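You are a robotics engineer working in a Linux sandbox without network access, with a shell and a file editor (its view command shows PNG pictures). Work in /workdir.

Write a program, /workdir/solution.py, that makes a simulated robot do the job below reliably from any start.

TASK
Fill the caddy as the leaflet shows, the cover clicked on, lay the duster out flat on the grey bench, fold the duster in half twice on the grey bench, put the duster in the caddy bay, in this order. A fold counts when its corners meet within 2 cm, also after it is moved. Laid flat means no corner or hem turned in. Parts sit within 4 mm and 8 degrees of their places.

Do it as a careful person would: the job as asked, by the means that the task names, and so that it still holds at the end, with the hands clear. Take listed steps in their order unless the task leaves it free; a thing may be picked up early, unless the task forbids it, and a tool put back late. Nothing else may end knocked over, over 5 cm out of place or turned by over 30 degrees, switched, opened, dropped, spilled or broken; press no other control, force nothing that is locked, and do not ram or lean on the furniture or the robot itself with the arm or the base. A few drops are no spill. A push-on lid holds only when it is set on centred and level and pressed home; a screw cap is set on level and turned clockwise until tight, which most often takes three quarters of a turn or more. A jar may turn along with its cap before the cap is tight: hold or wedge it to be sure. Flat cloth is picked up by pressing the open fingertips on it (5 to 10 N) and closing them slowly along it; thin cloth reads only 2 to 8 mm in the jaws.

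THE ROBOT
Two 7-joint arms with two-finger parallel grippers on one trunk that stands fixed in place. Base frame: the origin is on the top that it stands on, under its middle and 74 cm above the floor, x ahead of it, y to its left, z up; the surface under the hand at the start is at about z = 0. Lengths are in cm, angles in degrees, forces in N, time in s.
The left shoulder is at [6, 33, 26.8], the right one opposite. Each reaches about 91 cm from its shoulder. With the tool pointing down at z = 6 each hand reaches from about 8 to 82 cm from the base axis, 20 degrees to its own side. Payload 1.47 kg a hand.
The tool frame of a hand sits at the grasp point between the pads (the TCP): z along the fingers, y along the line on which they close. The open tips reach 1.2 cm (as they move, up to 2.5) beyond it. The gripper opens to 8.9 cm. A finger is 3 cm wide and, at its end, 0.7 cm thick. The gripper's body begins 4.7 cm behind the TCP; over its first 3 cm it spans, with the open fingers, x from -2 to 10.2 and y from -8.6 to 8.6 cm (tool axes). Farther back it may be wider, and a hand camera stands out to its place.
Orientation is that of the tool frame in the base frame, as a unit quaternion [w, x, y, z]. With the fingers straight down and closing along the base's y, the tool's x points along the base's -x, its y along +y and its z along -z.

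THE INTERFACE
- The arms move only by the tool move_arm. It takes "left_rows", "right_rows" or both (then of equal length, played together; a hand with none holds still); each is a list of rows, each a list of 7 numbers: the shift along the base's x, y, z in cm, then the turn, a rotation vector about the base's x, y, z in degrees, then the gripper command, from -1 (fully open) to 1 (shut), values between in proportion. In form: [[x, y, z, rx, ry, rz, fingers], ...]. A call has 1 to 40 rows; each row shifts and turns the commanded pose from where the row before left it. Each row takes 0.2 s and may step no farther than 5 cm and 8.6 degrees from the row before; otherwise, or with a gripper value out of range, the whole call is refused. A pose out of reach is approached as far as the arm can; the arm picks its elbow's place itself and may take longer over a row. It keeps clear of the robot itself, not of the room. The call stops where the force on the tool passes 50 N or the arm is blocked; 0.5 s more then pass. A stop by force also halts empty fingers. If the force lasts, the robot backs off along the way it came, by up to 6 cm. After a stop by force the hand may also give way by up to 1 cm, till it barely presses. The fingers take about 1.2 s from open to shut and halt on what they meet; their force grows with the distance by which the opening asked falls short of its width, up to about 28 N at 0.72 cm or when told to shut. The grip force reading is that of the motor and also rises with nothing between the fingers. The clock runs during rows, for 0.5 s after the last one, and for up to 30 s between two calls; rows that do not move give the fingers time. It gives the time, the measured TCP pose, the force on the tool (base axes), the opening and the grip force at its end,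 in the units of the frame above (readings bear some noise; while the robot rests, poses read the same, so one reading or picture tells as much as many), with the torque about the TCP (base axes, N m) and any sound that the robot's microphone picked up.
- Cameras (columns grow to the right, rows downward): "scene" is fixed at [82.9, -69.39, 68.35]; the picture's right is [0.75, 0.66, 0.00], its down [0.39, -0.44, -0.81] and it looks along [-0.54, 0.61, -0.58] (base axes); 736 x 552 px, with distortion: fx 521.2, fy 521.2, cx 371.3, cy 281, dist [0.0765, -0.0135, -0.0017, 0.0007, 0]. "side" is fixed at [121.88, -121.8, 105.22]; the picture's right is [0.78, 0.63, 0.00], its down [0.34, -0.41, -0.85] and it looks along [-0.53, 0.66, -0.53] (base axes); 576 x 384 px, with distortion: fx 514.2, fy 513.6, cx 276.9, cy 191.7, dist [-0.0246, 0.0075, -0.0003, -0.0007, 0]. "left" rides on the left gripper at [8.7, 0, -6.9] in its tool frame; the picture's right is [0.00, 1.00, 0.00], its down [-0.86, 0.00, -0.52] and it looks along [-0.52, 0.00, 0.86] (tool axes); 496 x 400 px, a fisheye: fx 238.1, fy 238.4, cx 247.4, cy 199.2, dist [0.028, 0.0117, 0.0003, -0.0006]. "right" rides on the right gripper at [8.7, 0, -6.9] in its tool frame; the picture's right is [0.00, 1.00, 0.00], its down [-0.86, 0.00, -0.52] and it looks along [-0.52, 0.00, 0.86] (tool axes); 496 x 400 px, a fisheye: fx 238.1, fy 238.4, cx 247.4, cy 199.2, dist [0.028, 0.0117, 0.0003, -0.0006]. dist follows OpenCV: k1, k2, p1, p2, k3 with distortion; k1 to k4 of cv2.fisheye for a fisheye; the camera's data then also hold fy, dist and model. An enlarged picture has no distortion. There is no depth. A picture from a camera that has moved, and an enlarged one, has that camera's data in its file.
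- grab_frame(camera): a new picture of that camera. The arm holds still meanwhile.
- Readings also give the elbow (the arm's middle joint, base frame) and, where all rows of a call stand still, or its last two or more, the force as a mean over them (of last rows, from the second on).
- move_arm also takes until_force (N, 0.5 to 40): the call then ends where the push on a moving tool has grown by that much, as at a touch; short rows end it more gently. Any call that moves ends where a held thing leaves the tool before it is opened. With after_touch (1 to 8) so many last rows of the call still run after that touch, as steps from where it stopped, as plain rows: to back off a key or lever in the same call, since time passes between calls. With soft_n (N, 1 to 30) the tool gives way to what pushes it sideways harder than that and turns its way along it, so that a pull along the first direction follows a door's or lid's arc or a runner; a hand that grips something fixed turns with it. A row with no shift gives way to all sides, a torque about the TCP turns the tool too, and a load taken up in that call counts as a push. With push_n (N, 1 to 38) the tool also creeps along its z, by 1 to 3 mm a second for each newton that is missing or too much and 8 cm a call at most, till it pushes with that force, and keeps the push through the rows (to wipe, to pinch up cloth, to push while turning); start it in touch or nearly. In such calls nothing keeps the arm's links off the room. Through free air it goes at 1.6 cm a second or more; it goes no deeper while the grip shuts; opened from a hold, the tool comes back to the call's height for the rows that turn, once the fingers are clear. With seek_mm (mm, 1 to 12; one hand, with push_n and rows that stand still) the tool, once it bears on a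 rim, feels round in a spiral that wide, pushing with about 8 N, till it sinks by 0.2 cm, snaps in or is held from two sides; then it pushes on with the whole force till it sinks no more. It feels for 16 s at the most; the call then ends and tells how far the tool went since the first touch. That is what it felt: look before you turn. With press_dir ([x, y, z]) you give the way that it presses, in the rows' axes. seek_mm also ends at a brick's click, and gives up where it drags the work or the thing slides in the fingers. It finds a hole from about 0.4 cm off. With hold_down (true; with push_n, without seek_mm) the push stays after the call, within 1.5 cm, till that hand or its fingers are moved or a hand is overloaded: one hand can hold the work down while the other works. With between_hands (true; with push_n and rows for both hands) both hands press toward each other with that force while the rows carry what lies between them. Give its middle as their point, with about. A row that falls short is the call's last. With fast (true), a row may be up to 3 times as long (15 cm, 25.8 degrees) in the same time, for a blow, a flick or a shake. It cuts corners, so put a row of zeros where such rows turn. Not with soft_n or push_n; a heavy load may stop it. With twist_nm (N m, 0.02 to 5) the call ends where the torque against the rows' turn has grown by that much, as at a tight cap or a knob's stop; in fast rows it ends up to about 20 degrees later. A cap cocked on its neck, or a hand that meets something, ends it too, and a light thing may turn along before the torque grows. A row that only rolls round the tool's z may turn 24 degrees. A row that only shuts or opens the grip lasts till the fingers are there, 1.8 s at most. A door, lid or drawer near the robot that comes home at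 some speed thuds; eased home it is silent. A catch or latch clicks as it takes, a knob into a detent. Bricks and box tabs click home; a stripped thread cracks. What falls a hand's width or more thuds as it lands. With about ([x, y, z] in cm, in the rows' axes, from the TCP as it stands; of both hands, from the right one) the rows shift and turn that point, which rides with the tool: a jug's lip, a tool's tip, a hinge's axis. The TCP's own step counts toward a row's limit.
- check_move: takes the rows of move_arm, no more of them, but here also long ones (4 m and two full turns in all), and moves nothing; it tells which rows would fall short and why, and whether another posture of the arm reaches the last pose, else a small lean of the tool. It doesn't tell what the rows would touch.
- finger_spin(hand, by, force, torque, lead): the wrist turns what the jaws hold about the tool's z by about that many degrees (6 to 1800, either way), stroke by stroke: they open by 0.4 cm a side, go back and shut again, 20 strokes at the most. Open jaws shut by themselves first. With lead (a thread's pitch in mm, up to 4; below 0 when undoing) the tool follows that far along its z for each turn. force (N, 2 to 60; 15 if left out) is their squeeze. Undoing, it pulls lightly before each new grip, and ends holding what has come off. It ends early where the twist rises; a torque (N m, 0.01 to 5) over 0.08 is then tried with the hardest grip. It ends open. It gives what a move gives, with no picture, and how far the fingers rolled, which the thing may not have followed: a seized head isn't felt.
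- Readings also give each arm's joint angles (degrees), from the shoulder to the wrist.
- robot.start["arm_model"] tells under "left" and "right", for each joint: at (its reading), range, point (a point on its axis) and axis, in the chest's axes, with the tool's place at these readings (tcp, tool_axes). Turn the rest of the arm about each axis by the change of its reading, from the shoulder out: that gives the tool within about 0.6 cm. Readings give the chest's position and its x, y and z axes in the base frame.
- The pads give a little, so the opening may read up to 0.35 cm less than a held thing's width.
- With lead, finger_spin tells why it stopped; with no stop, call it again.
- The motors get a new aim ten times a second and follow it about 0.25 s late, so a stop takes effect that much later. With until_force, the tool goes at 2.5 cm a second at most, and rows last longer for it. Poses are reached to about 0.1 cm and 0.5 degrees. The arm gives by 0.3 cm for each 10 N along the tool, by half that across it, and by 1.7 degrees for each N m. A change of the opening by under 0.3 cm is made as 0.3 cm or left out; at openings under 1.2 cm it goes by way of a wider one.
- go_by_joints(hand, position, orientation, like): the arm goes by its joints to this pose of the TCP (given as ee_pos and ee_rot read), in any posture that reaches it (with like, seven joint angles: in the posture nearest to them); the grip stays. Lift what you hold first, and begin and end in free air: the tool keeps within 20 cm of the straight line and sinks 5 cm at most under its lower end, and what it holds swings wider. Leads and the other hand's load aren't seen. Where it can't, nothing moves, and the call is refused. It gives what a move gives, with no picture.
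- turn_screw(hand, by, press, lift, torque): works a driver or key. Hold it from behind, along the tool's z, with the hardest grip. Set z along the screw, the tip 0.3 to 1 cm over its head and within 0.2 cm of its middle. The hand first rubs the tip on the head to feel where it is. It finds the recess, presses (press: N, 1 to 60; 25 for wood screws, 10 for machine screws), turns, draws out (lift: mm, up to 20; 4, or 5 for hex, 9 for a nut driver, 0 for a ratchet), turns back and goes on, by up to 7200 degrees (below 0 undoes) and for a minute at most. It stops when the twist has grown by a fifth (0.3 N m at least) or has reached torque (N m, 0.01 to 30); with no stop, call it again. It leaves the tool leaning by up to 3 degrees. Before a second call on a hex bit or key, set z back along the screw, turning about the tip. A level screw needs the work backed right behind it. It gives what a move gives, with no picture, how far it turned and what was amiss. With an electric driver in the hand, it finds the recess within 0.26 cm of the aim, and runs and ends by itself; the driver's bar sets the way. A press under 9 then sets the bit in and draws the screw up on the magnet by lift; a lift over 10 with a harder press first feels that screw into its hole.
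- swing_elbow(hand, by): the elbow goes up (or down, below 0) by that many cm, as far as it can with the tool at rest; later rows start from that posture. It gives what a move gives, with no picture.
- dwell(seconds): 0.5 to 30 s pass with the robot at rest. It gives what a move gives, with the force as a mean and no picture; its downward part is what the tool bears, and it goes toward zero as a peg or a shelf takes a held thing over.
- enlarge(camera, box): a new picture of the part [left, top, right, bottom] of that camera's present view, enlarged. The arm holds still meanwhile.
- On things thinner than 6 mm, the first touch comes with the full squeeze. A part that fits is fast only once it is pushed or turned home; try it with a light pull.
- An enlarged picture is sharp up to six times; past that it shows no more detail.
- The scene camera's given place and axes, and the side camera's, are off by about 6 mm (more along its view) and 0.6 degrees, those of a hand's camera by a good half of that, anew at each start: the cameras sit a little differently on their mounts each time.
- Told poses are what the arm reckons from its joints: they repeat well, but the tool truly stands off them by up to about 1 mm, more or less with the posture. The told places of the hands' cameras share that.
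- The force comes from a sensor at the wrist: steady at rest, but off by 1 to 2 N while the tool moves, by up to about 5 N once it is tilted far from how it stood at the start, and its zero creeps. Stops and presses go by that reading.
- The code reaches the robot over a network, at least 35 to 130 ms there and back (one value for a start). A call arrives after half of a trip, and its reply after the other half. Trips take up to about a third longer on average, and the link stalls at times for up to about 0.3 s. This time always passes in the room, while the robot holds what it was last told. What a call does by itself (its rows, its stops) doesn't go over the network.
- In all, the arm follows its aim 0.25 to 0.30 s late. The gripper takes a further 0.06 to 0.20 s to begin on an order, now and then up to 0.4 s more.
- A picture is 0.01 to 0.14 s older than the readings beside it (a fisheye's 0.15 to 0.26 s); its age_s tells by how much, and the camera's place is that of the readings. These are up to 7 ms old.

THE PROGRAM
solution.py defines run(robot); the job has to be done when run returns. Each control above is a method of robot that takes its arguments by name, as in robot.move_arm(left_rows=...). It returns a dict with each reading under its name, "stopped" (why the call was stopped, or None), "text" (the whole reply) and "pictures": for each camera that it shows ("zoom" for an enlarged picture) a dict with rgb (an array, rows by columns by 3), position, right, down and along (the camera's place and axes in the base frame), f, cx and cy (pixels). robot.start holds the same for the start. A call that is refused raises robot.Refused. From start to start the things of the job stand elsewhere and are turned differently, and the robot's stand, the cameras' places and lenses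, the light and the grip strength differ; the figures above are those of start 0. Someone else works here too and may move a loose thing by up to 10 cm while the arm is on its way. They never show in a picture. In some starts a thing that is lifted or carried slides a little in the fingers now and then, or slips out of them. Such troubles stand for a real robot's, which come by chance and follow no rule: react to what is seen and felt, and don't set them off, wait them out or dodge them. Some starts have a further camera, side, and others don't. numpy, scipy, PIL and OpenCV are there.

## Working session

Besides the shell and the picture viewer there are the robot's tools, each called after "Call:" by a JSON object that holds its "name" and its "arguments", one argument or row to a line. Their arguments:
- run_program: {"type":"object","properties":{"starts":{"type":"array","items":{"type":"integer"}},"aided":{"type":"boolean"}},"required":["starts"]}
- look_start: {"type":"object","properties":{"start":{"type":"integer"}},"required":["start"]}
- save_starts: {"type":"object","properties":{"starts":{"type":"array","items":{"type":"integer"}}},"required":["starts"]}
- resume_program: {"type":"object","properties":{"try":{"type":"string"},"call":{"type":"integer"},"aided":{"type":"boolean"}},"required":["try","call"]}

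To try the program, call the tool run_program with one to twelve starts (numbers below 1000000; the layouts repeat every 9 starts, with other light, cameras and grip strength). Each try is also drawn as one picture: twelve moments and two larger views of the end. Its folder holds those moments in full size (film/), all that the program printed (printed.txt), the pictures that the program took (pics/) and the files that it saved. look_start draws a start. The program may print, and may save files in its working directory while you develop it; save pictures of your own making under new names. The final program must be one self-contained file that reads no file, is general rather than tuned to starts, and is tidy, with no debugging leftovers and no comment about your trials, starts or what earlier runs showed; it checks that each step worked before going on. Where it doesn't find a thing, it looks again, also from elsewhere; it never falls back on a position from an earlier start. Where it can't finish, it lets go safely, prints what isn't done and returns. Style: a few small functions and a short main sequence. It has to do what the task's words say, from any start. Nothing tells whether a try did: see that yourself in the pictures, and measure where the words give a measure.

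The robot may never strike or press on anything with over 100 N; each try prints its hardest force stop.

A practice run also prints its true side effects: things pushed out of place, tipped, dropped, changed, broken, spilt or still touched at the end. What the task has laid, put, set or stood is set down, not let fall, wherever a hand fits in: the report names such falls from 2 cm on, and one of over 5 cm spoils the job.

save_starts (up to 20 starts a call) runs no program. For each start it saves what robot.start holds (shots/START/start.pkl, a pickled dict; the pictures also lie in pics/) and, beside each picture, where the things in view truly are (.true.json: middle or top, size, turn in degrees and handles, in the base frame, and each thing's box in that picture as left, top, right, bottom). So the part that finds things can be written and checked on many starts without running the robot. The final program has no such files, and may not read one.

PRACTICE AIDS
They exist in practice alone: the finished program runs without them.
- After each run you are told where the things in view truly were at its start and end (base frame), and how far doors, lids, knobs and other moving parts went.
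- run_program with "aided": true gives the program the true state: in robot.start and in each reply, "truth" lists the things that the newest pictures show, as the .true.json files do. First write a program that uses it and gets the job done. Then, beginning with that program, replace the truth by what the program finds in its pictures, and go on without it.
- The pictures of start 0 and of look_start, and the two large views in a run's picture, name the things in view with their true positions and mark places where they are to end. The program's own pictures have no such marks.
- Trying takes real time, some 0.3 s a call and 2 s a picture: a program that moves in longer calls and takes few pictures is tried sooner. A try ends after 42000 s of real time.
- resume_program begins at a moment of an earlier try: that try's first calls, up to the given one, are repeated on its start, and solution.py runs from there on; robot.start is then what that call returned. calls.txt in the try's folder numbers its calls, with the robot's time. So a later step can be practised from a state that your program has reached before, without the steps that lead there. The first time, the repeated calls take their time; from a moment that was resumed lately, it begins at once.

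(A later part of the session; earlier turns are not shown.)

```bash
cd /workdir; ls -R runs/002_start11; cat runs/002_start11/printed.txt | head -80; cat runs/002_start11/calls.txt; ls runs
```

```text
runs/002_start11:
calls.txt
film
film.png
pics
printed.txt
solution.py

runs/002_start11/film:
00_0s.png
01_0s.png
02_0s.png
03_5s.png
04_5s.png
05_5s.png
06_5s.png
07_5s.png
08_5s.png
09_7s.png
10_7s.png
11_7s.png

runs/002_start11/pics:
000_left.json
000_left.png
000_right.json
000_right.png
000_scene.json
000_scene.png
000_side.json
000_side.png
001_zoom.json
001_zoom.png
003_zoom.json
003_zoom.png
004_zoom.json
004_zoom.png
005_zoom.json
005_zoom.png
006_zoom.json
006_zoom.png
009_left.json
009_left.png
010_zoom.json
010_zoom.png
012_right.json
012_right.png
013_zoom.json
013_zoom.png
014_zoom.json
014_zoom.png
['Refused', '__class__', '__copy__', '__deepcopy__', '__delattr__', '__dict__', '__dir__', '__doc__', '__eq__', '__firstlineno__', '__format__', '__ge__', '__getattr__', '__getattribute__', '__getstate__', '__gt__', '__hash__', '__init__', '__init_subclass__', '__le__', '__lt__', '__module__', '__ne__', '__new__', '__reduce__', '__reduce_ex__', '__repr__', '__setattr__', '__sizeof__', '__static_attributes__', '__str__', '__subclasshook__', '__weakref__', '_answer', '_n', 'start']
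real 0.6216156482696533
2.25 times; it has an f, cx and cy of its own {'position': array([ 89.24,  23.44, 100.6 ]), 'right': array([-0.3965,  0.918 ,  0.    ]), 'down': array([ 0.771 ,  0.333 , -0.5429]), 'along': array([-0.4984, -0.2152, -0.8398]), 'f': 1152.0, 'cx': -35.4, 'cy': 617.7, 'age_s': 0.094, 'rgb': (550, 736, 3)}
real 1.3230493068695068 6 []
t: 2.4
left_ee_pos: [35.62, 40.01, 34.57]
left_ee_rot: [-0.001, -0.001, 1.0, 0.001]
left_force: [-0.2, 0.1, 0.3]
left_torque: [-0.02, -0.04, 0.0]
left_grip_width: 8.89
left_gripper_force: 0.1
left_joint angles: [32.0, -41.2, -29.9, 127.0, -19.3, 90.3, -171.4]
left_elbow: [-6.12, 43.6, 51.9]
right_ee_pos: [38.47, -7.22, 31.36]
right_ee_rot: [0.0, 0.0, 1.0, 0.001]
right_force: [0.0, 0.0, 0.0]
right_torque: [0.01, 0.0, 0.0]
right_grip_width: 8.89
right_gripper_force: 0.1
right_joint angles: [42.0, -12.6, -3.2, 116.2, -0.6, 76.4, -141.0]
right_elbow: [5.22, -34.1, 56.5]
left joints allow a turn about the tool's z of: [70.0, -360.0]
the left forearm leant on something, up to 52 N
chest position: [-0.01, -0.0, 26.81]
chest axes: [[1.0, 0.0, 0.0], [0.0, 1.0, 0.0], [0.0, 0.0, 1.0]]
hardest press of base, trunk or arm so far: 50 N
stops so far: 1
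stopped in row 5 (left hand): the arm was blocked (forearm on something outside); the commanded pose is now the measured one
real 1.4372937679290771 8 []
t: 5.2
left_ee_pos: [55.02, 23.95, 17.98]
left_ee_rot: [0.0, 0.383, 0.924, 0.0]
left_force: [0.2, -0.3, 0.2]
left_torque: [0.05, 0.02, 0.0]
left_grip_width: 8.89
left_gripper_force: 0.1
left_joint angles: [119.7, -58.1, -85.1, 110.5, -58.4, 83.3, -175.3]
left_elbow: [22.8, 51.8, 42.6]
right_ee_pos: [38.47, -7.23, 31.36]
right_ee_rot: [0.0, 0.0, 1.0, 0.001]
right_force: [0.0, 0.0, -0.1]
right_torque: [0.01, 0.0, 0.0]
right_grip_width: 8.89
right_gripper_force: 0.2
right_joint angles: [42.0, -12.6, -3.2, 116.2, -0.6, 76.4, -140.9]
right_elbow: [5.22, -34.1, 56.5]
left joints allow a turn about the tool's z of: [0.0, -360.0]
chest position: [0.0, -0.0, 26.81]
chest axes: [[1.0, -0.0002, 0.0], [0.0002, 1.0, 0.0], [0.0, 0.0, 1.0]]
hardest press of base, trunk or arm so far: 50 N
stops so far: 1
real 0.7571628093719482
1.10 times; it has an f, cx and cy of its own {'position': array([49.07, 30.08, 24.91]), 'right': array([ 0.7083,  0.706 , -0.0014]), 'down': array([ 0.6043, -0.6054,  0.518 ]), 'along': array([ 0.3648, -0.3678, -0.8553]), 'f': 260.8, 'cx': 241.9, 'cy': 387.5, 'age_s': 0.191, 'rgb': (496, 496, 3)}
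real 1.023923635482788 5 []
t: 7.1
left_ee_pos: [55.01, 24.0, 17.97]
left_ee_rot: [0.0, 0.383, 0.924, 0.0]
left_force: [0.1, -0.2, 0.0]
left_torque: [0.03, 0.01, 0.0]
left_grip_width: 8.89
left_gripper_force: 0.0
left_joint angles: [119.7, -58.1, -85.1, 110.5, -58.4, 83.3, -175.3]
left_elbow: [22.72, 51.78, 42.61]
right_ee_pos: [25.05, -15.96, 22.01]
right_ee_rot: [0.0, 0.0, 1.0, 0.001]
right_force: [0.0, 0.3, 0.0]
right_torque: [-0.04, 0.01, 0.0]
right_grip_width: 8.89
right_gripper_force: 0.0
right_joint angles: [42.8, -44.7, -0.8, 155.1, -0.6, 69.5, -137.6]
right_elbow: [-6.31, -44.5, 51.29]
right joints allow a turn about the tool's z of: [340.0, -110.0]
chest position: [-0.01, -0.0, 26.81]
chest axes: [[1.0, -0.0001, 0.0], [0.0001, 1.0, 0.0], [0.0, 0.0, 1.0]]
hardest press of base, trunk or arm so far: 50 N
stops so far: 1
1 0.1 s enlarge
2 2.4 s move_arm
3 2.5 s enlarge
4 2.5 s enlarge
5 2.6 s enlarge
6 2.7 s enlarge
7 5.2 s move_arm
8 5.2 s grab_frame
9 5.3 s enlarge
10 7.1 s move_arm
11 7.2 s grab_frame
12 7.3 s enlarge
13 7.4 s enlarge
002_start11
```

View /workdir/runs/002_start11/film.png

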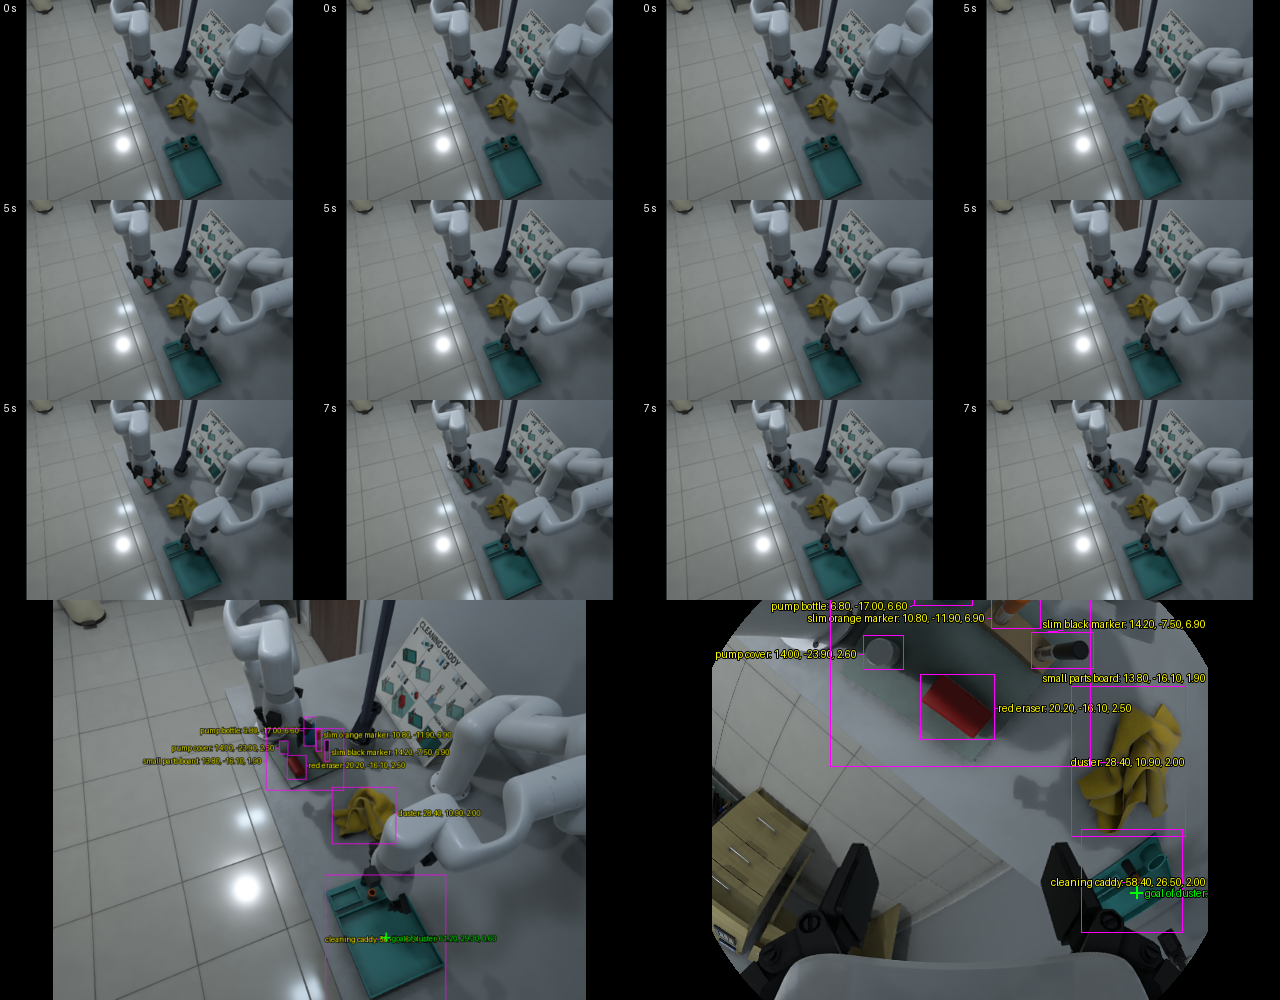

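View /workdir/runs/002_start11/pics/003_zoom.png

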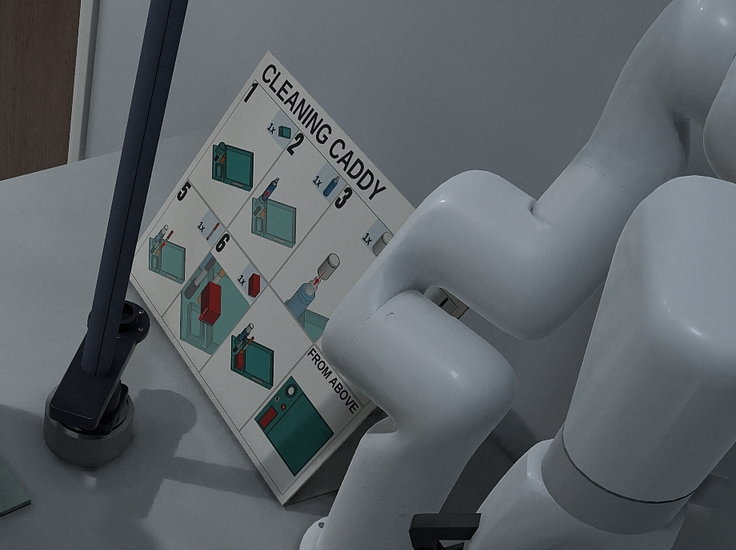

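View /workdir/runs/002_start11/pics/005_zoom.png

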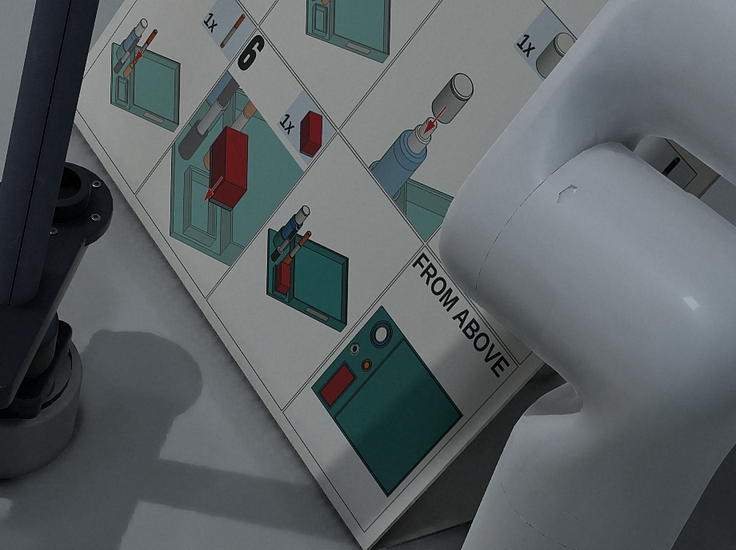

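View /workdir/runs/002_start11/pics/010_zoom.png

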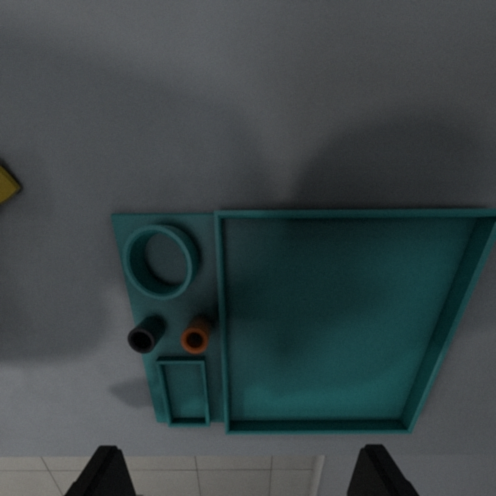

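```bash
cd /workdir; cat > solution.py <<'EOF'
import numpy as np, time
from scipy.spatial.transform import Rotation as Rot

def quat(r):
    x,y,z,w=r.as_quat(); return [w,x,y,z]
def rot(q): return Rot.from_quat([q[1],q[2],q[3],q[0]])
DOWN=rot([0,0,1,0])
def rows(s,hand,p,R,g=-1):
    p0=np.array(s[hand+'_ee_pos']); R0=rot(s[hand+'_ee_rot'])
    d=np.array(p)-p0; rv=(R*R0.inv()).as_rotvec(degrees=True)
    n=int(max(1,np.ceil(np.linalg.norm(d)/4),np.ceil(np.linalg.norm(rv)/8)))
    return [list(d/n)+list(rv/n)+[g]]*n
def go(robot,s,hand,p,R,g=-1):
    s=robot.move_arm(**{hand+'_rows':rows(s,hand,p,R,g)})
    print(hand,s[hand+'_ee_pos'],s[hand+'_joint angles'],s['stopped'])
    return s
def Z(a): return Rot.from_euler('z',a,degrees=True)*DOWN
def run(robot):
    s=robot.start
    x=s['pictures']['scene']['position'][0]
    if abs(x-82.9)<.2:
        for b in ([160,125,285,250],[180,190,290,280],[5,165,135,270],[55,250,175,340],[250,300,390,450],[340,240,470,330],[445,200,590,300]):
            robot.enlarge(camera='scene',box=b)
        r=robot.check_move(right_rows=[[0,55,-25,0,0,0,-1]]); print(r)
        r=robot.check_move(right_rows=[[0,10,-5,0,0,0,-1]]); print(r)
        s=go(robot,s,'left',[36,22,30],Z(0))
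        s=go(robot,s,'right',[36,-18,25],Z(0))
        s=go(robot,s,'right',[33,2,17],Z(-10))
        robot.grab_frame(camera='right')
        robot.enlarge(camera='right',box=[120,0,380,240])
        robot.enlarge(camera='right',box=[200,60,320,180])
        s=go(robot,s,'right',[40,-30,22],Z(0))
        robot.grab_frame(camera='right')
        robot.enlarge(camera='right',box=[120,0,380,240])
    else:
        for b in ([410,365,560,470],[500,380,640,480],[590,385,735,500]):
            robot.enlarge(camera='scene',box=b)
EOF
```

```text
(no output)
```

Call:
{"name": "run_program", "arguments": {
  "starts": [0,14],
  "aided": true
}}

```text
start 0: the program ran to its end; ended at 9 s after 18 calls; force stops 0; side effects: none; picture: runs/003_start0/film.png
truly, at the start (base frame, cm): pump bottle middle [33.5, -36.5, 6.6], turned 111.0 degrees; slim black marker middle [29.2, -25.3, 6.9], turned 111.0 degrees; slim orange marker middle [31.2, -30.4, 6.9], turned 111.0 degrees; red eraser middle [39.7, -24.6, 2.5], turned 111.0 degrees; pump cover middle [43.2, -33.9, 2.6], turned 111.0 degrees; duster middle [27.4, 2.8, 2.0], its own corners [[36.1, 7.5, 0.3], [35.7, -2.5, 0.4], [17.6, -3.1, 0.3], [26.1, 14.9, 0.6]], 29% lying open; grey bench top [12.6, -2.0, 0.0], turned -90.0 degrees; caddy bay top [37.6, 39.0, 0.6], turned 90.0 degrees; cleaning caddy middle [37.6, 35.0, 2.0], turned 90.0 degrees; small parts board middle [36.4, -30.1, 1.9], turned 111.0 degrees
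truly, at the end (base frame, cm): pump bottle middle [33.5, -36.5, 6.6], turned 111.0 degrees; slim black marker middle [29.2, -25.3, 6.9], turned 111.0 degrees; slim orange marker middle [31.2, -30.4, 6.9], turned 111.0 degrees; red eraser middle [39.7, -24.6, 2.5], turned 111.0 degrees; pump cover middle [43.2, -33.9, 2.6], turned 111.0 degrees; duster middle [27.4, 2.8, 2.0], its own corners [[36.1, 7.5, 0.3], [35.7, -2.5, 0.4], [17.6, -3.1, 0.3], [26.1, 14.9, 0.6]], 29% lying open; grey bench top [12.6, -2.0, 0.0], turned -90.0 degrees; caddy bay top [37.6, 39.0, 0.6], turned 90.0 degrees; small parts board middle [36.4, -30.1, 1.9], turned 111.0 degrees; cleaning caddy middle [37.6, 35.0, 2.0], turned 90.0 degrees
: [27.4, 2.8, 2.0], 'corners': [[37.2, 7.1, 1.2], [26.1, 14.9, 0.6], [16.4, 1.2, 0.3], [23.9, -6.8, 0.7]], 'top_z': 6.4, 'own_corners': [[36.1, 7.5, 0.3], [35.7, -2.5, 0.4], [17.6, -3.1, 0.3], [26.1, 14.9, 0.6]], 'lies_open': 0.29}, {'name': 'grey bench', 'top': [12.6, -2.0, 0.0], 'size': [138.0, 80.0], 'yaw': -90.0}, {'name': 'caddy bay', 'top': [37.6, 39.0, 0.6], 'size': [18.8, 18.8], 'yaw': 90.0}, {'name': 'cleaning caddy', 'centre': [37.6, 35.0, 2.0], 'size': [28.0, 20.0, 4.0], 'yaw': 90.0, 'tilt': 0, 'foot_top_z': [0.0, 4.0]}, {'name': 'small parts board', 'centre': [36.4, -30.1, 1.9], 'size': [20.0, 20.0, 3.7], 'yaw': 111.0, 'tilt': 0, 'foot_top_z': [0.0, 3.7]}], 'pictures': {}}
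{'stopped': None, 'text': 'every row is in reach', 'every row is in reach': '', 'truth': [{'name': 'pump bottle', 'centre': [33.5, -36.5, 6.6], 'size': [3.8, 3.8, 11.4], 'yaw': 111.0, 'tilt': 0, 'foot_top_z': [0.9, 12.3]}, {'name': 'slim black marker', 'centre': [29.2, -25.3, 6.9], 'size': [1.4, 1.4, 11.2], 'yaw': 111.0, 'tilt': 0, 'foot_top_z': [1.3, 12.5]}, {'name': 'slim orange marker', 'centre': [31.2, -30.4, 6.9], 'size': [1.4, 1.4, 11.2], 'yaw': 111.0, 'tilt': 0, 'foot_top_z': [1.3, 12.5]}, {'name': 'red eraser', 'centre': [39.7, -24.6, 2.5], 'size': [7.0, 3.6, 3.2], 'yaw': 111.0, 'tilt': 0, 'foot_top_z': [0.9, 4.1]}, {'name': 'pump cover', 'centre': [43.2, -33.9, 2.6], 'size': [2.9, 2.9, 3.4], 'yaw': 111.0, 'tilt': 0, 'foot_top_z': [0.9, 4.3]}, {'name': 'duster', 'centre': [27.4, 2.8, 2.0], 'corners': [[37.2, 7.1, 1.2], [26.1, 14.9, 0.6], [16.4, 1.2, 0.3], [23.9, -6.8, 0.7]], 'top_z': 6.4, 'own_corners': [[36.1, 7.5, 0.3], [35.7, -2.5, 0.4], [17.6, -3.1, 0.3], [26.1, 14.9, 0.6]], 'lies_open': 0.29}, {'name': 'grey bench', 'top': [12.6, -2.0, 0.0], 'size': [138.0, 80.0], 'yaw': -90.0}, {'name': 'caddy bay', 'top': [37.6, 39.0, 0.6], 'size': [18.8, 18.8], 'yaw': 90.0}, {'name': 'cleaning caddy', 'centre': [37.6, 35.0, 2.0], 'size': [28.0, 20.0, 4.0], 'yaw': 90.0, 'tilt': 0, 'foot_top_z': [0.0, 4.0]}, {'name': 'small parts board', 'centre': [36.4, -30.1, 1.9], 'size': [20.0, 20.0, 3.7], 'yaw': 111.0, 'tilt': 0, 'foot_top_z': [0.0, 3.7]}], 'pictures': {}}
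left [36.03, 22.0, 29.96] [36.5, -32.3, -12.8, 133.9, -6.9, 77.8, -152.9] None
right [35.99, -18.08, 25.04] [60.3, -31.6, -28.5, 138.7, -15.4, 70.3, -139.1] None
right [33.06, 2.02, 17.04] [70.2, -1.3, -17.8, 128.4, -0.5, 52.7, -117.8] None
right [39.9, -30.09, 21.93] [50.9, -32.9, -40.2, 141.3, -22.6, 67.0, -155.0] None

start 14: the program ran to its end; ended at 0 s after 3 calls; force stops 0; side effects: none; picture: runs/003_start14/film.png
truly, at the start (base frame, cm): pump bottle middle [32.1, -33.4, 6.6], turned 84.0 degrees; slim black marker middle [33.4, -21.5, 6.9], turned 84.0 degrees; slim orange marker middle [32.8, -26.9, 6.9], turned 84.0 degrees; red eraser middle [43.0, -25.5, 2.5], turned 84.0 degrees; pump cover middle [42.0, -35.4, 2.6], turned 84.0 degrees; duster middle [27.4, 2.8, 2.0], its own corners [[36.1, 7.5, 0.3], [35.7, -2.5, 0.4], [17.6, -3.1, 0.3], [26.1, 14.9, 0.6]], 29% lying open; grey bench top [12.6, -2.0, 0.0], turned -90.0 degrees; caddy bay top [37.6, 39.0, 0.6], turned 90.0 degrees; small parts board middle [37.6, -28.9, 1.9], turned 84.0 degrees; cleaning caddy middle [37.6, 35.0, 2.0], turned 90.0 degrees
truly, at the end (base frame, cm): pump bottle middle [32.1, -33.4, 6.6], turned 84.0 degrees; slim black marker middle [33.4, -21.5, 6.9], turned 84.0 degrees; slim orange marker middle [32.8, -26.9, 6.9], turned 84.0 degrees; red eraser middle [43.0, -25.5, 2.5], turned 84.0 degrees; pump cover middle [42.0, -35.4, 2.6], turned 84.0 degrees; duster middle [27.4, 2.8, 2.0], its own corners [[36.1, 7.5, 0.3], [35.7, -2.5, 0.4], [17.6, -3.1, 0.3], [26.1, 14.9, 0.6]], 29% lying open; grey bench top [12.6, -2.0, 0.0], turned -90.0 degrees; caddy bay top [37.6, 39.0, 0.6], turned 90.0 degrees; small parts board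 middle [37.6, -28.9, 1.9], turned 84.0 degrees; cleaning caddy middle [37.6, 35.0, 2.0], turned 90.0 degrees
```

```bash
cd /workdir; head -c 400 runs/003_start0/printed.txt; echo; ls runs/003_start0/pics runs/003_start14/pics | grep png | tr '\n' ' '
cat > mont.py <<'EOF'
import sys,cv2,numpy as np
def mont(files,out='/tmp/m.png',cols=3,w=640,gain=1.0,label=True):
    ims=[]
    for f in files:
        im=cv2.imread(f) if isinstance(f,str) else f
        s=w/max(im.shape[:2]); im=cv2.resize(im,None,fx=s,fy=s,interpolation=cv2.INTER_AREA if s<1 else cv2.INTER_CUBIC)
        im=np.clip(im*float(gain),0,255).astype(np.uint8)
        if label and isinstance(f,str): cv2.putText(im,f.split('/')[-1][:-4],(3,14),0,0.5,(0,255,0),1)
        ims.append(im)
    H=max(i.shape[0] for i in ims); W=max(i.shape[1] for i in ims)
    rows=(len(ims)+cols-1)//cols
    M=np.zeros((rows*H,cols*W,3),np.uint8)
    for k,im in enumerate(ims): M[k//cols*H:k//cols*H+im.shape[0],k%cols*W:k%cols*W+im.shape[1]]=im
    cv2.imwrite(out,M)
if __name__=='__main__':
    import argparse
    p=argparse.ArgumentParser(); p.add_argument('f',nargs='+'); p.add_argument('-c',type=int,default=3); p.add_argument('-w',type=int,default=500); p.add_argument('-g',type=float,default=1.4); p.add_argument('-o',default='/tmp/m.png')
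    a=p.parse_args(); mont(a.f,a.o,a.c,a.w,a.g)
EOF
python3 mont.py runs/003_start0/pics/00[1-4]_zoom.png runs/003_start14/pics/00[23]_zoom.png -w 600; python3 mont.py runs/003_start0/pics/00[5-7]_zoom.png runs/003_start0/pics/01*_zoom.png -w 600 -o /tmp/m2.png
```

```text
{'stopped': None, 'text': 'right hand would fall short: row 1 (row 1: the arm would meet the other arm; short by 30.8 cm and 0.0 degrees; no clear posture reaches the last pose from here; it does with the tool turned by [30.0, 0.0, 0.0] degrees about the base axes)', 'right hand would fall short': 'row 1 (row 1: the arm would meet the other arm; short by 30.8 cm and 0.0 degrees; no clear posture r
000_left.png 000_right.png 000_scene.png 000_side.png 001_zoom.png 002_zoom.png 003_zoom.png 004_zoom.png 005_zoom.png 006_zoom.png 007_zoom.png 014_right.png 015_zoom.png 016_zoom.png 018_right.png 019_zoom.png 000_left.png 000_right.png 000_scene.png 000_side.png 001_zoom.png 002_zoom.png 003_zoom.png 
```

View /tmp/m.png

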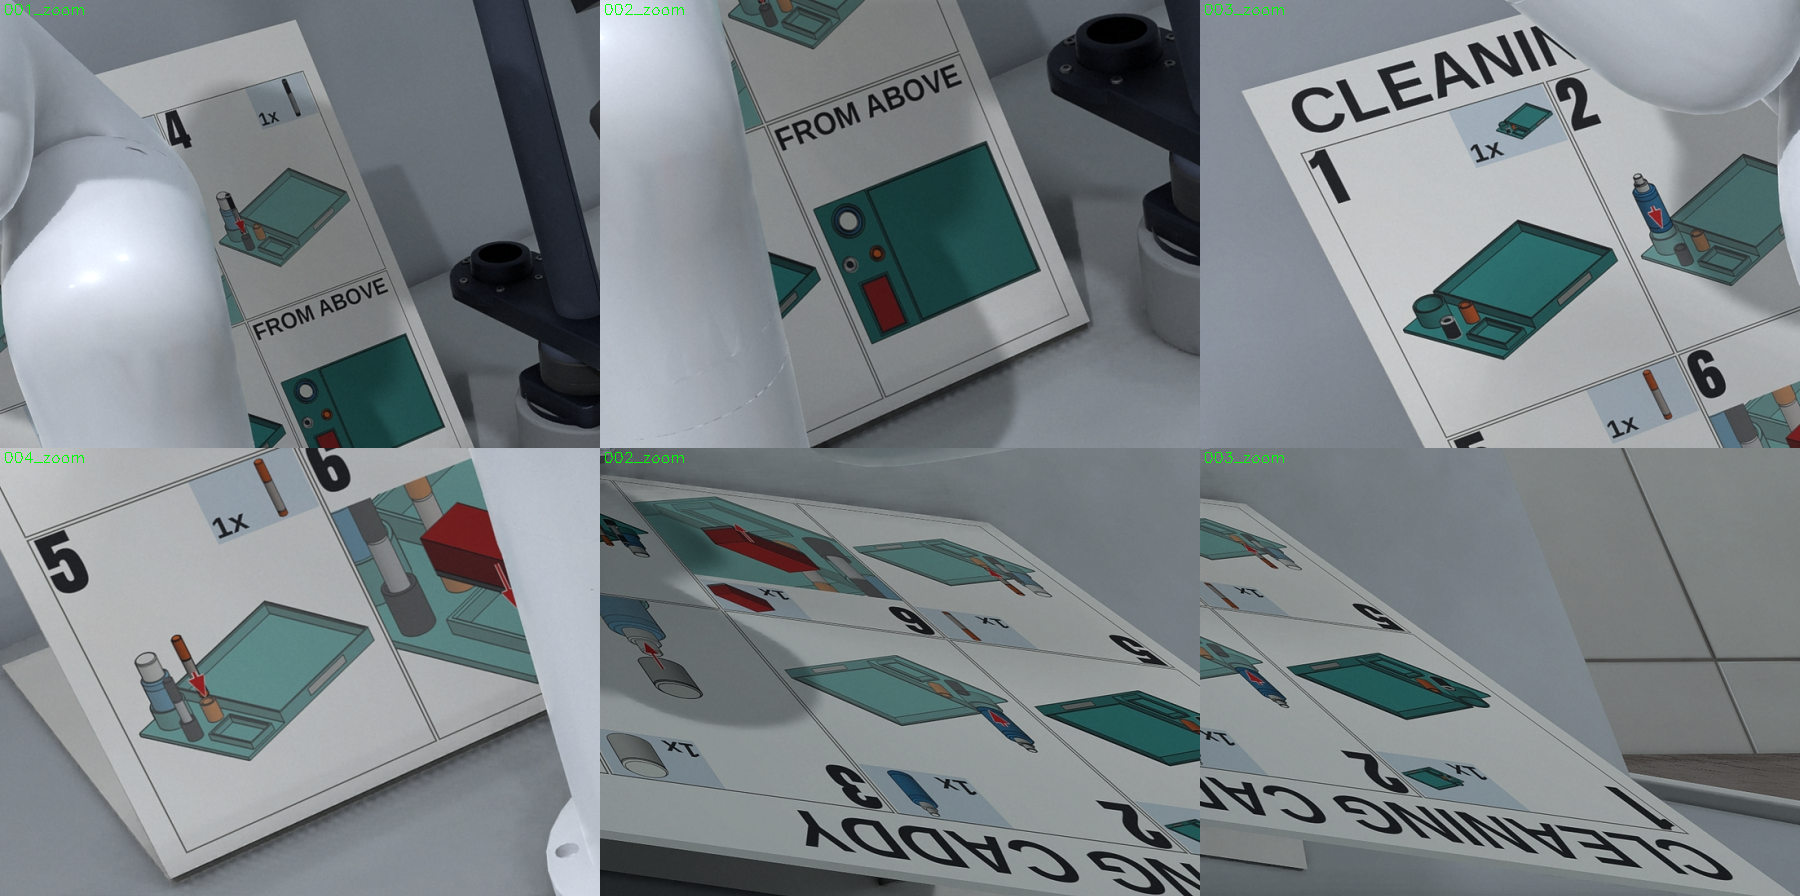

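View /tmp/m2.png

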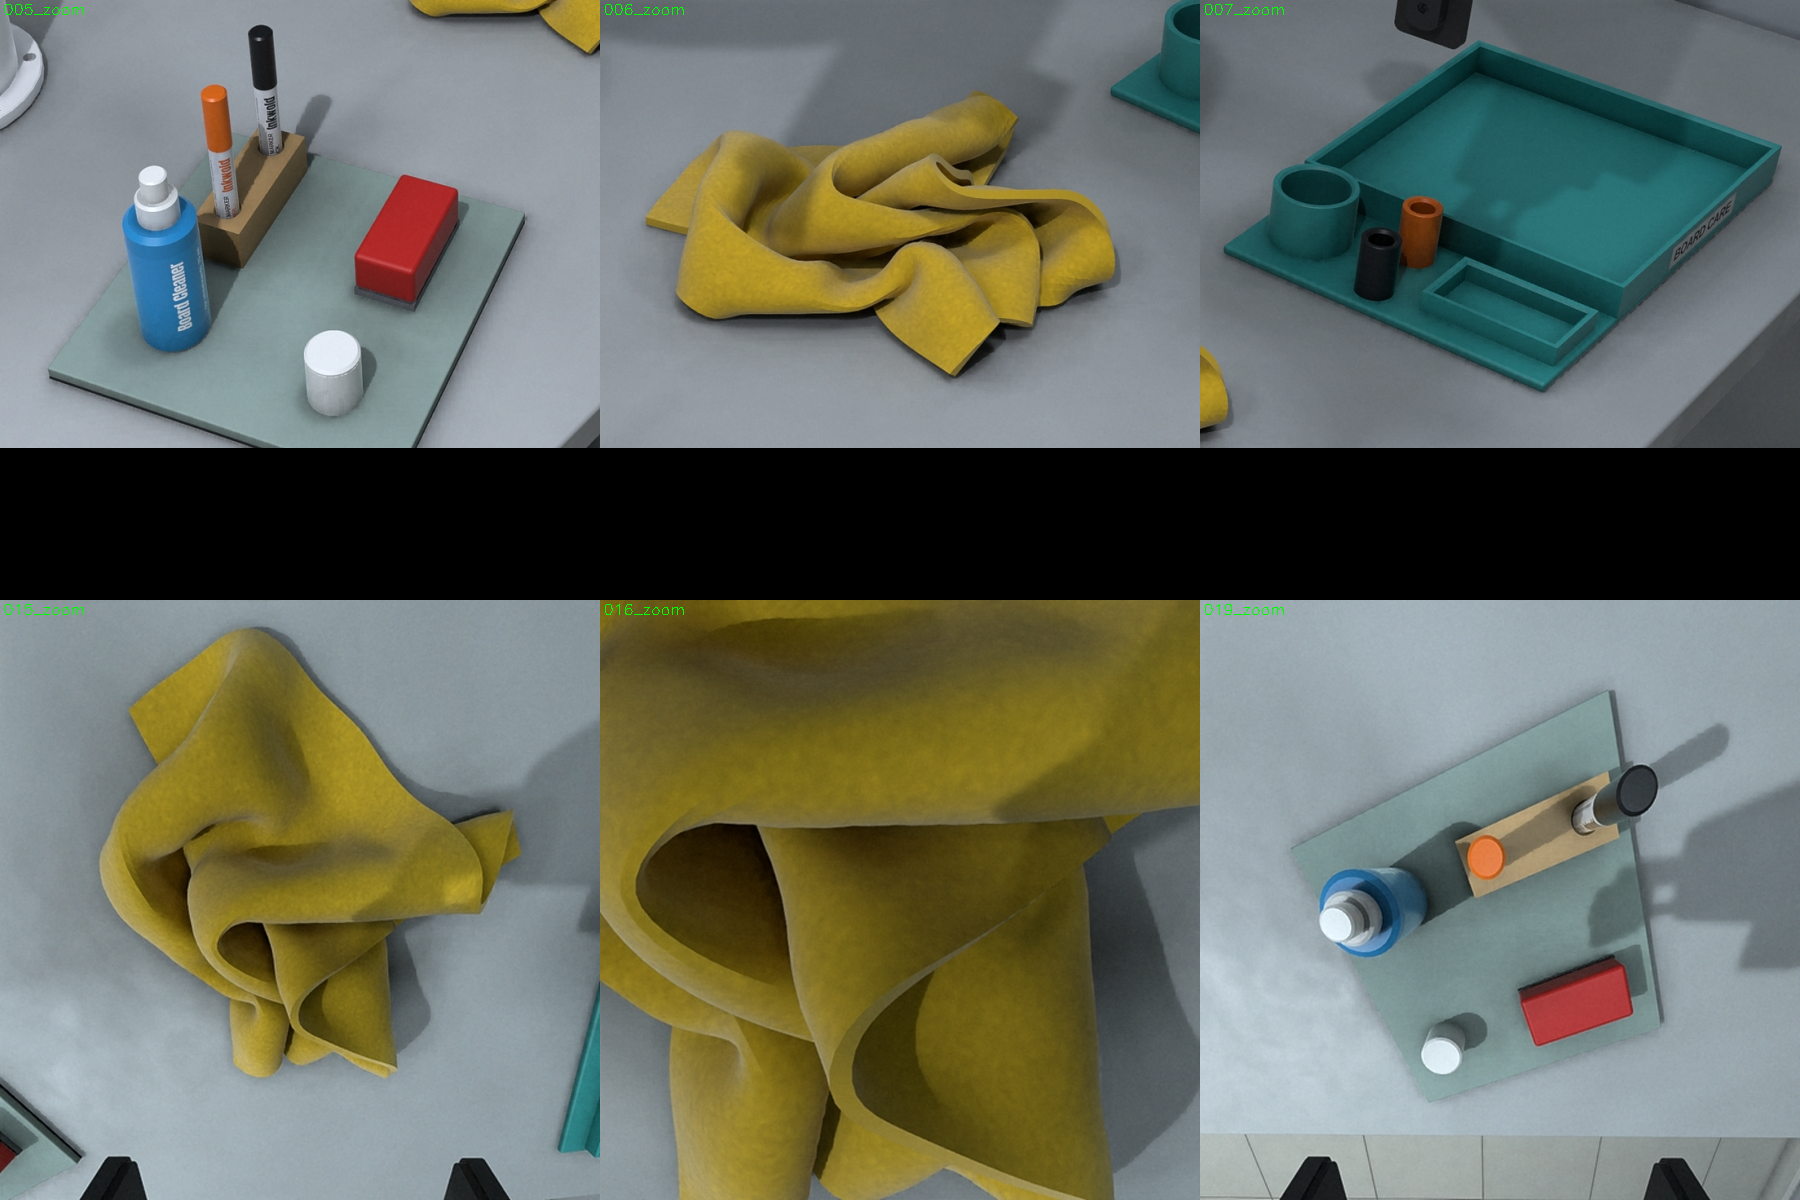

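```bash
cd /workdir
cat > /tmp/k.py <<'EOF'
import pickle,numpy as np
from scipy.spatial.transform import Rotation as Rot
d=pickle.load(open('/workdir/shots/0/start.pkl','rb'))
def fk(m,q):
    R=np.eye(3);t=np.zeros(3);P=[];A=[]
    for a,p,ax,qq in zip(m['at'],m['point'],m['axis'],q):
        p=np.array(p)+[0,0,26.8];ax=np.array(ax)/np.linalg.norm(ax)
        P.append(R@p+t);A.append(R@ax)
        r=Rot.from_rotvec(ax*np.radians(qq-a)).as_matrix()
        t=t+R@(p-r@p);R=R@r
    return R@(np.array(m['tcp'])+[0,0,26.8])+t,R@np.array(m['tool_axes']).T,np.array(P),np.array(A)
def Z(a): return (Rot.from_euler('z',a,degrees=True)*Rot.from_quat([0,1,0,0])).as_matrix()
def track(m,q,p,R):
    p0,R0,_,_=fk(m,q);q=np.array(q,float)
    rv=Rot.from_matrix(R@R0.T).as_rotvec()
    for k in range(1,61):
        f=min(1,k/50)
        pt=p0+(np.array(p)-p0)*f;Rt=Rot.from_rotvec(rv*f).as_matrix()@R0
        pc,Rc,P,A=fk(m,q)
        J=np.vstack([np.cross(A,pc-P).T,A.T])
        e=np.r_[pt-pc,Rot.from_matrix(Rt@Rc.T).as_rotvec()]
        q+=np.degrees(np.linalg.pinv(J)@e)
    return q
m=d['arm_model']['right']
np.set_printoptions(precision=1,suppress=True)
q=m['at']
for p,y,qq in (([36,-18,25],0,[60.3,-31.6,-28.5,138.7,-15.4,70.3,-139.1]),([33,2,17],-10,[70.2,-1.3,-17.8,128.4,-0.5,52.7,-117.8]),([40,-30,22],0,[50.9,-32.9,-40.2,141.3,-22.6,67,-155])):
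    print(track(m,q,p,Z(y)),qq,fk(m,qq)[0]);q=qq
m=d['arm_model']['left']
print(track(m,m['at'],[36,22,30],Z(0)),[36.5, -32.3, -12.8, 133.9, -6.9, 77.8, -152.9])
print(track(m,[33.8, -36.1, -18.2, 128.7, -10.6, 86.1, -160.3],[35.62,40,34.57],Z(0)),[32.0, -41.2, -29.9, 127.0, -19.3, 90.3, -171.4])
print(track(m,[32.0, -41.2, -29.9, 127.0, -19.3, 90.3, -171.4],[55,24,18],Z(-45)),[119.7, -58.1, -85.1, 110.5, -58.4, 83.3, -175.3])
for h in ('left','right'):
    p,R,P,A=fk(d['arm_model'][h],np.zeros(7));print(p,R,P,A,sep='\n')
EOF
python3 /tmp/k.py
```

```text
[  60.9  -31.6  -29.   138.6  -15.6   70.4 -139. ] [60.3, -31.6, -28.5, 138.7, -15.4, 70.3, -139.1] [ 36. -18.  25.]
[  71.8   -1.3  -19.4  128.4   -0.5   52.8 -117.2] [70.2, -1.3, -17.8, 128.4, -0.5, 52.7, -117.8] [33.  2. 17.]
[  49.9  -32.5  -39.4  141.2  -21.8   66.6 -155.8] [50.9, -32.9, -40.2, 141.3, -22.6, 67, -155] [ 39.9 -30.1  21.9]
[  36.6  -32.3  -12.8  133.8   -6.9   78.  -152.8] [36.5, -32.3, -12.8, 133.9, -6.9, 77.8, -152.9]
[  29.2  -40.3  -28.4  127.2  -17.9   89.6 -173.1] [32.0, -41.2, -29.9, 127.0, -19.3, 90.3, -171.4]
[  51.9   11.1  -43.7  115.1    9.1   57.2 -221.3] [119.7, -58.1, -85.1, 110.5, -58.4, 83.3, -175.3]
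[ -4.1  33.  115. ]
[[-1. -0.  0.]
 [ 0. -1. -0.]
 [ 0. -0.  1.]]
[[  6.   33.   26.8]
 [  6.   33.   26.8]
 [  6.   33.   56.1]
 [ 11.2  33.   56.1]
 [  3.5  33.   90.4]
 [  3.5  33.   90.4]
 [ -4.1  33.  100.1]]
[[ 0.  0. -1.]
 [-0.  1.  0.]
 [ 0.  0. -1.]
 [-0.  1.  0.]
 [-0.  0. -1.]
 [ 0.  1.  0.]
 [-0.  0. -1.]]
[ -4.1 -33.  115. ]
[[-1. -0.  0.]
 [ 0. -1.  0.]
 [ 0.  0.  1.]]
[[  6.  -33.   26.8]
 [  6.  -33.   26.8]
 [  6.  -33.   56.1]
 [ 11.2 -33.   56.1]
 [  3.5 -33.   90.4]
 [  3.5 -33.   90.4]
 [ -4.1 -33.  100.1]]
[[ 0.  0.  1.]
 [-0.  1.  0.]
 [-0.  0.  1.]
 [-0.  1. -0.]
 [ 0.  0.  1.]
 [-0.  1. -0.]
 [ 0.  0.  1.]]
```

```bash
mkdir -p /workdir/dev; cd /workdir; cat > dev/lib0.py <<'EOF'
import numpy as np, time, cv2
from scipy.spatial.transform import Rotation as Rot
np.set_printoptions(precision=2,suppress=True)
def rot(q): return Rot.from_quat([q[1],q[2],q[3],q[0]])
DOWN=rot([0,0,1,0])
def Z(a,tilt=0,roll=0): return Rot.from_euler('z',a,degrees=True)*DOWN*Rot.from_euler('y',tilt,degrees=True)*Rot.from_euler('x',roll,degrees=True)
def cmd(w): return float(np.clip(1-2*w/8.9,-1,1))
class Rig:
    def __init__(s,robot):
        s.r=robot; s.now=robot.start; s.t0=time.time()
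        s.g={h:(1.0 if s.now[h+'_grip_width']<1.2 else cmd(s.now[h+'_grip_width'])) for h in('left','right')}
    def p(s,h): return np.array(s.now[h+'_ee_pos'])
    def R(s,h): return rot(s.now[h+'_ee_rot'])
    def log(s,hs,tag=''):
        n=s.now
        print(f"[{tag} t={n['t']:.0f} real={time.time()-s.t0:.0f}]",*[f"{h[0]} {s.p(h)} F{n[h+'_force']} w{n[h+'_grip_width']} g{n[h+'_gripper_force']}" for h in hs],n['stopped'] or '')
    def move(s,step=4,turn=8,n=None,tag='',opts={},**tg):
        # tg: hand=[(p,R,g),...] or (p,R,g)
        tg={h:(v if isinstance(v,list) else [v]) for h,v in tg.items()}
        cur={h:(s.p(h),s.R(h),s.g[h]) for h in tg}; rows={h:[] for h in tg}
        for k in range(max(len(v) for v in tg.values())):
            seg={}
            for h,v in tg.items():
                w=tuple(v[min(k,len(v)-1)])+(None,None); p0,R0,g0=cur[h]
                p=p0 if w[0] is None else np.array(w[0],float); R=R0 if w[1] is None else w[1]; g=g0 if w[2] is None else w[2]
                seg[h]=(p-p0,(R*R0.inv()).as_rotvec(degrees=True),g0,g); cur[h]=(p,R,g)
            m=n or int(max([1]+[max(np.ceil(np.linalg.norm(d)/step),np.ceil(np.linalg.norm(r)/turn)) for d,r,_,_ in seg.values()]))
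            for h,(d,r,g0,g) in seg.items():
                rows[h]+=[[*map(float,d/m),*map(float,r/m),float(g0+(g-g0)*(i+1)/m)] for i in range(m)]
        N=len(next(iter(rows.values())))
        for i in range(0,N,40):
            s.now=s.r.move_arm(**{h+'_rows':v[i:i+40] for h,v in rows.items()},**opts)
            if s.now['stopped']: break
        for h in tg: s.g[h]=cur[h][2]
        s.log(tg,tag)
    def cloth(s):
        for t in s.now.get('truth',[]):
            if t['name']=='duster':
                print('   cloth',t['own_corners'],t['lies_open'],t['top_z']); return np.array(t['own_corners'])
    def pic(s,cam,box=None):
        z=s.r.enlarge(camera=cam,box=box) if box else s.r.grab_frame(camera=cam)
        if 'truth' in z: s.now['truth']=z['truth']
        return list(z['pictures'].values())[0]
    def pinch(s,h,xy,R,w=3,z0=5,push=6):
        s.move(**{h:[((*xy,max(z0,s.p(h)[2])),R,cmd(w)),((*xy,z0),)]},tag='above')
        s.move(**{h:((*xy,1.5),)},step=.4,opts=dict(until_force=4),tag='touch')
        s.move(**{h:(None,None,1.0)},n=10,opts=dict(push_n=push),tag='close')
EOF
cat > dev/e1.py <<'EOF'
def run(robot):
    r=Rig(robot)
    c=r.cloth()
    r.move(left=((25,13.5,12),Z(30),cmd(3)))
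    r.pic('left')
    r.pinch('left',(25.8,13.8),Z(30))
    r.pic('scene',[340,200,500,330]); r.pic('left'); r.cloth()
    r.move(left=((25.8,13.8,8),),step=1)
    r.pic('scene',[340,200,500,330]); r.pic('left'); r.cloth()
    r.move(left=((30,8,30),),step=2)
    r.pic('scene',[300,100,560,330]);r.cloth()
    r.move(left=((32,6,48),),step=2)
    r.pic('scene');r.pic('side');r.cloth()
    r.now=robot.dwell(seconds=2);r.log(['left'])
    r.pic('scene');r.cloth()
EOF
cat dev/lib0.py dev/e1.py > solution.py
```

```text
(no output)
```

Call:
{"name": "run_program", "arguments": {
  "starts": [0],
  "aided": true
}}

```text
start 0: the program ran to its end; ended at 19 s after 17 calls; force stops 0; side effects: duster is still touched; picture: runs/004_start0/film.png
truly, at the start (base frame, cm): pump bottle middle [33.5, -36.5, 6.6], turned 111.0 degrees; slim black marker middle [29.2, -25.3, 6.9], turned 111.0 degrees; slim orange marker middle [31.2, -30.4, 6.9], turned 111.0 degrees; red eraser middle [39.7, -24.6, 2.5], turned 111.0 degrees; pump cover middle [43.2, -33.9, 2.6], turned 111.0 degrees; duster middle [27.4, 2.8, 2.0], its own corners [[36.1, 7.5, 0.3], [35.7, -2.5, 0.4], [17.6, -3.1, 0.3], [26.1, 14.9, 0.6]], 29% lying open; grey bench top [12.6, -2.0, 0.0], turned -90.0 degrees; caddy bay top [37.6, 39.0, 0.6], turned 90.0 degrees; cleaning caddy middle [37.6, 35.0, 2.0], turned 90.0 degrees; small parts board middle [36.4, -30.1, 1.9], turned 111.0 degrees
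truly, at the end (base frame, cm): pump bottle middle [33.5, -36.5, 6.6], turned 111.0 degrees; slim black marker middle [29.2, -25.3, 6.9], turned 111.0 degrees; slim orange marker middle [31.2, -30.4, 6.9], turned 111.0 degrees; red eraser middle [39.7, -24.6, 2.5], turned 111.0 degrees; pump cover middle [43.2, -33.9, 2.6], turned 111.0 degrees; duster middle [31.6, 5.5, 25.4], its own corners [[29.9, 8.7, 16.9], [31.4, 6.5, 5.9], [35.0, 0.7, 21.9], [32.6, 6.4, 46.1]], 13% lying open; grey bench top [12.6, -2.0, 0.0], turned -90.0 degrees; caddy bay top [37.6, 39.0, 0.6], turned 90.0 degrees; small parts board middle [36.4, -30.1, 1.9], turned 111.0 degrees
   cloth [[36.1, 7.5, 0.3], [35.7, -2.5, 0.4], [17.6, -3.1, 0.3], [26.1, 14.9, 0.6]] 0.29 6.4
[ t=2 real=1] l [25.03 13.48 11.96] F[0.0, -0.1, 0.2] w2.96 g0.0 
[above t=3 real=3] l [25.75 13.88  5.02] F[0.0, 0.2, 0.1] w2.96 g0.1 
[touch t=5 real=7] l [25.83 13.76  3.36] F[0.5, 0.0, 2.5] w3.0 g0.2 stopped in row 7 (left hand): the force on the tool changed by as much as was asked; the commanded pose now lies on the row's line, as far along as the tool got
[close t=8 real=16] l [25.94 13.69  3.12] F[0.4, -0.8, 4.9] w0.33 g28.0 
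   cloth [[36.2, 7.5, 0.3], [35.7, -2.5, 0.4], [17.7, -3.3, 0.3], [26.6, 14.1, 1.2]] 0.3 6.5
[ t=10 real=22] l [25.7  13.95  7.76] F[0.0, -0.1, -0.4] w0.33 g28.0 
   cloth [[36.3, 7.5, 0.3], [35.7, -2.5, 0.4], [17.5, -3.0, 0.3], [26.3, 14.3, 5.9]] 0.3 6.2
[ t=13 real=31] l [30.    7.85 29.99] F[0.1, 0.0, -0.3] w0.33 g27.7 
   cloth [[35.0, 10.4, 0.3], [36.3, -1.9, 0.3], [28.2, 11.8, 5.3], [30.7, 8.2, 28.1]] 0.17 28.2
[ t=16 real=40] l [32.    6.08 47.98] F[0.1, -0.2, -0.4] w0.33 g27.5 
   cloth [[30.6, 7.2, 17.1], [32.6, 3.9, 5.9], [40.2, 8.6, 22.3], [32.6, 6.4, 46.1]] 0.14 46.2
[ t=18 real=47] l [31.99  6.09 47.99] F[-0.1, 0.0, -0.6] w0.33 g28.0 
   cloth [[29.8, 8.8, 17.0], [31.5, 6.6, 5.9], [35.2, 0.7, 21.9], [32.6, 6.4, 46.1]] 0.13 46.2
```

```bash
cd /workdir; python3 mont.py $(ls runs/004_start0/pics/*.png | grep -v /000_) -w 450 -c 3
```

```text
(no output)
```

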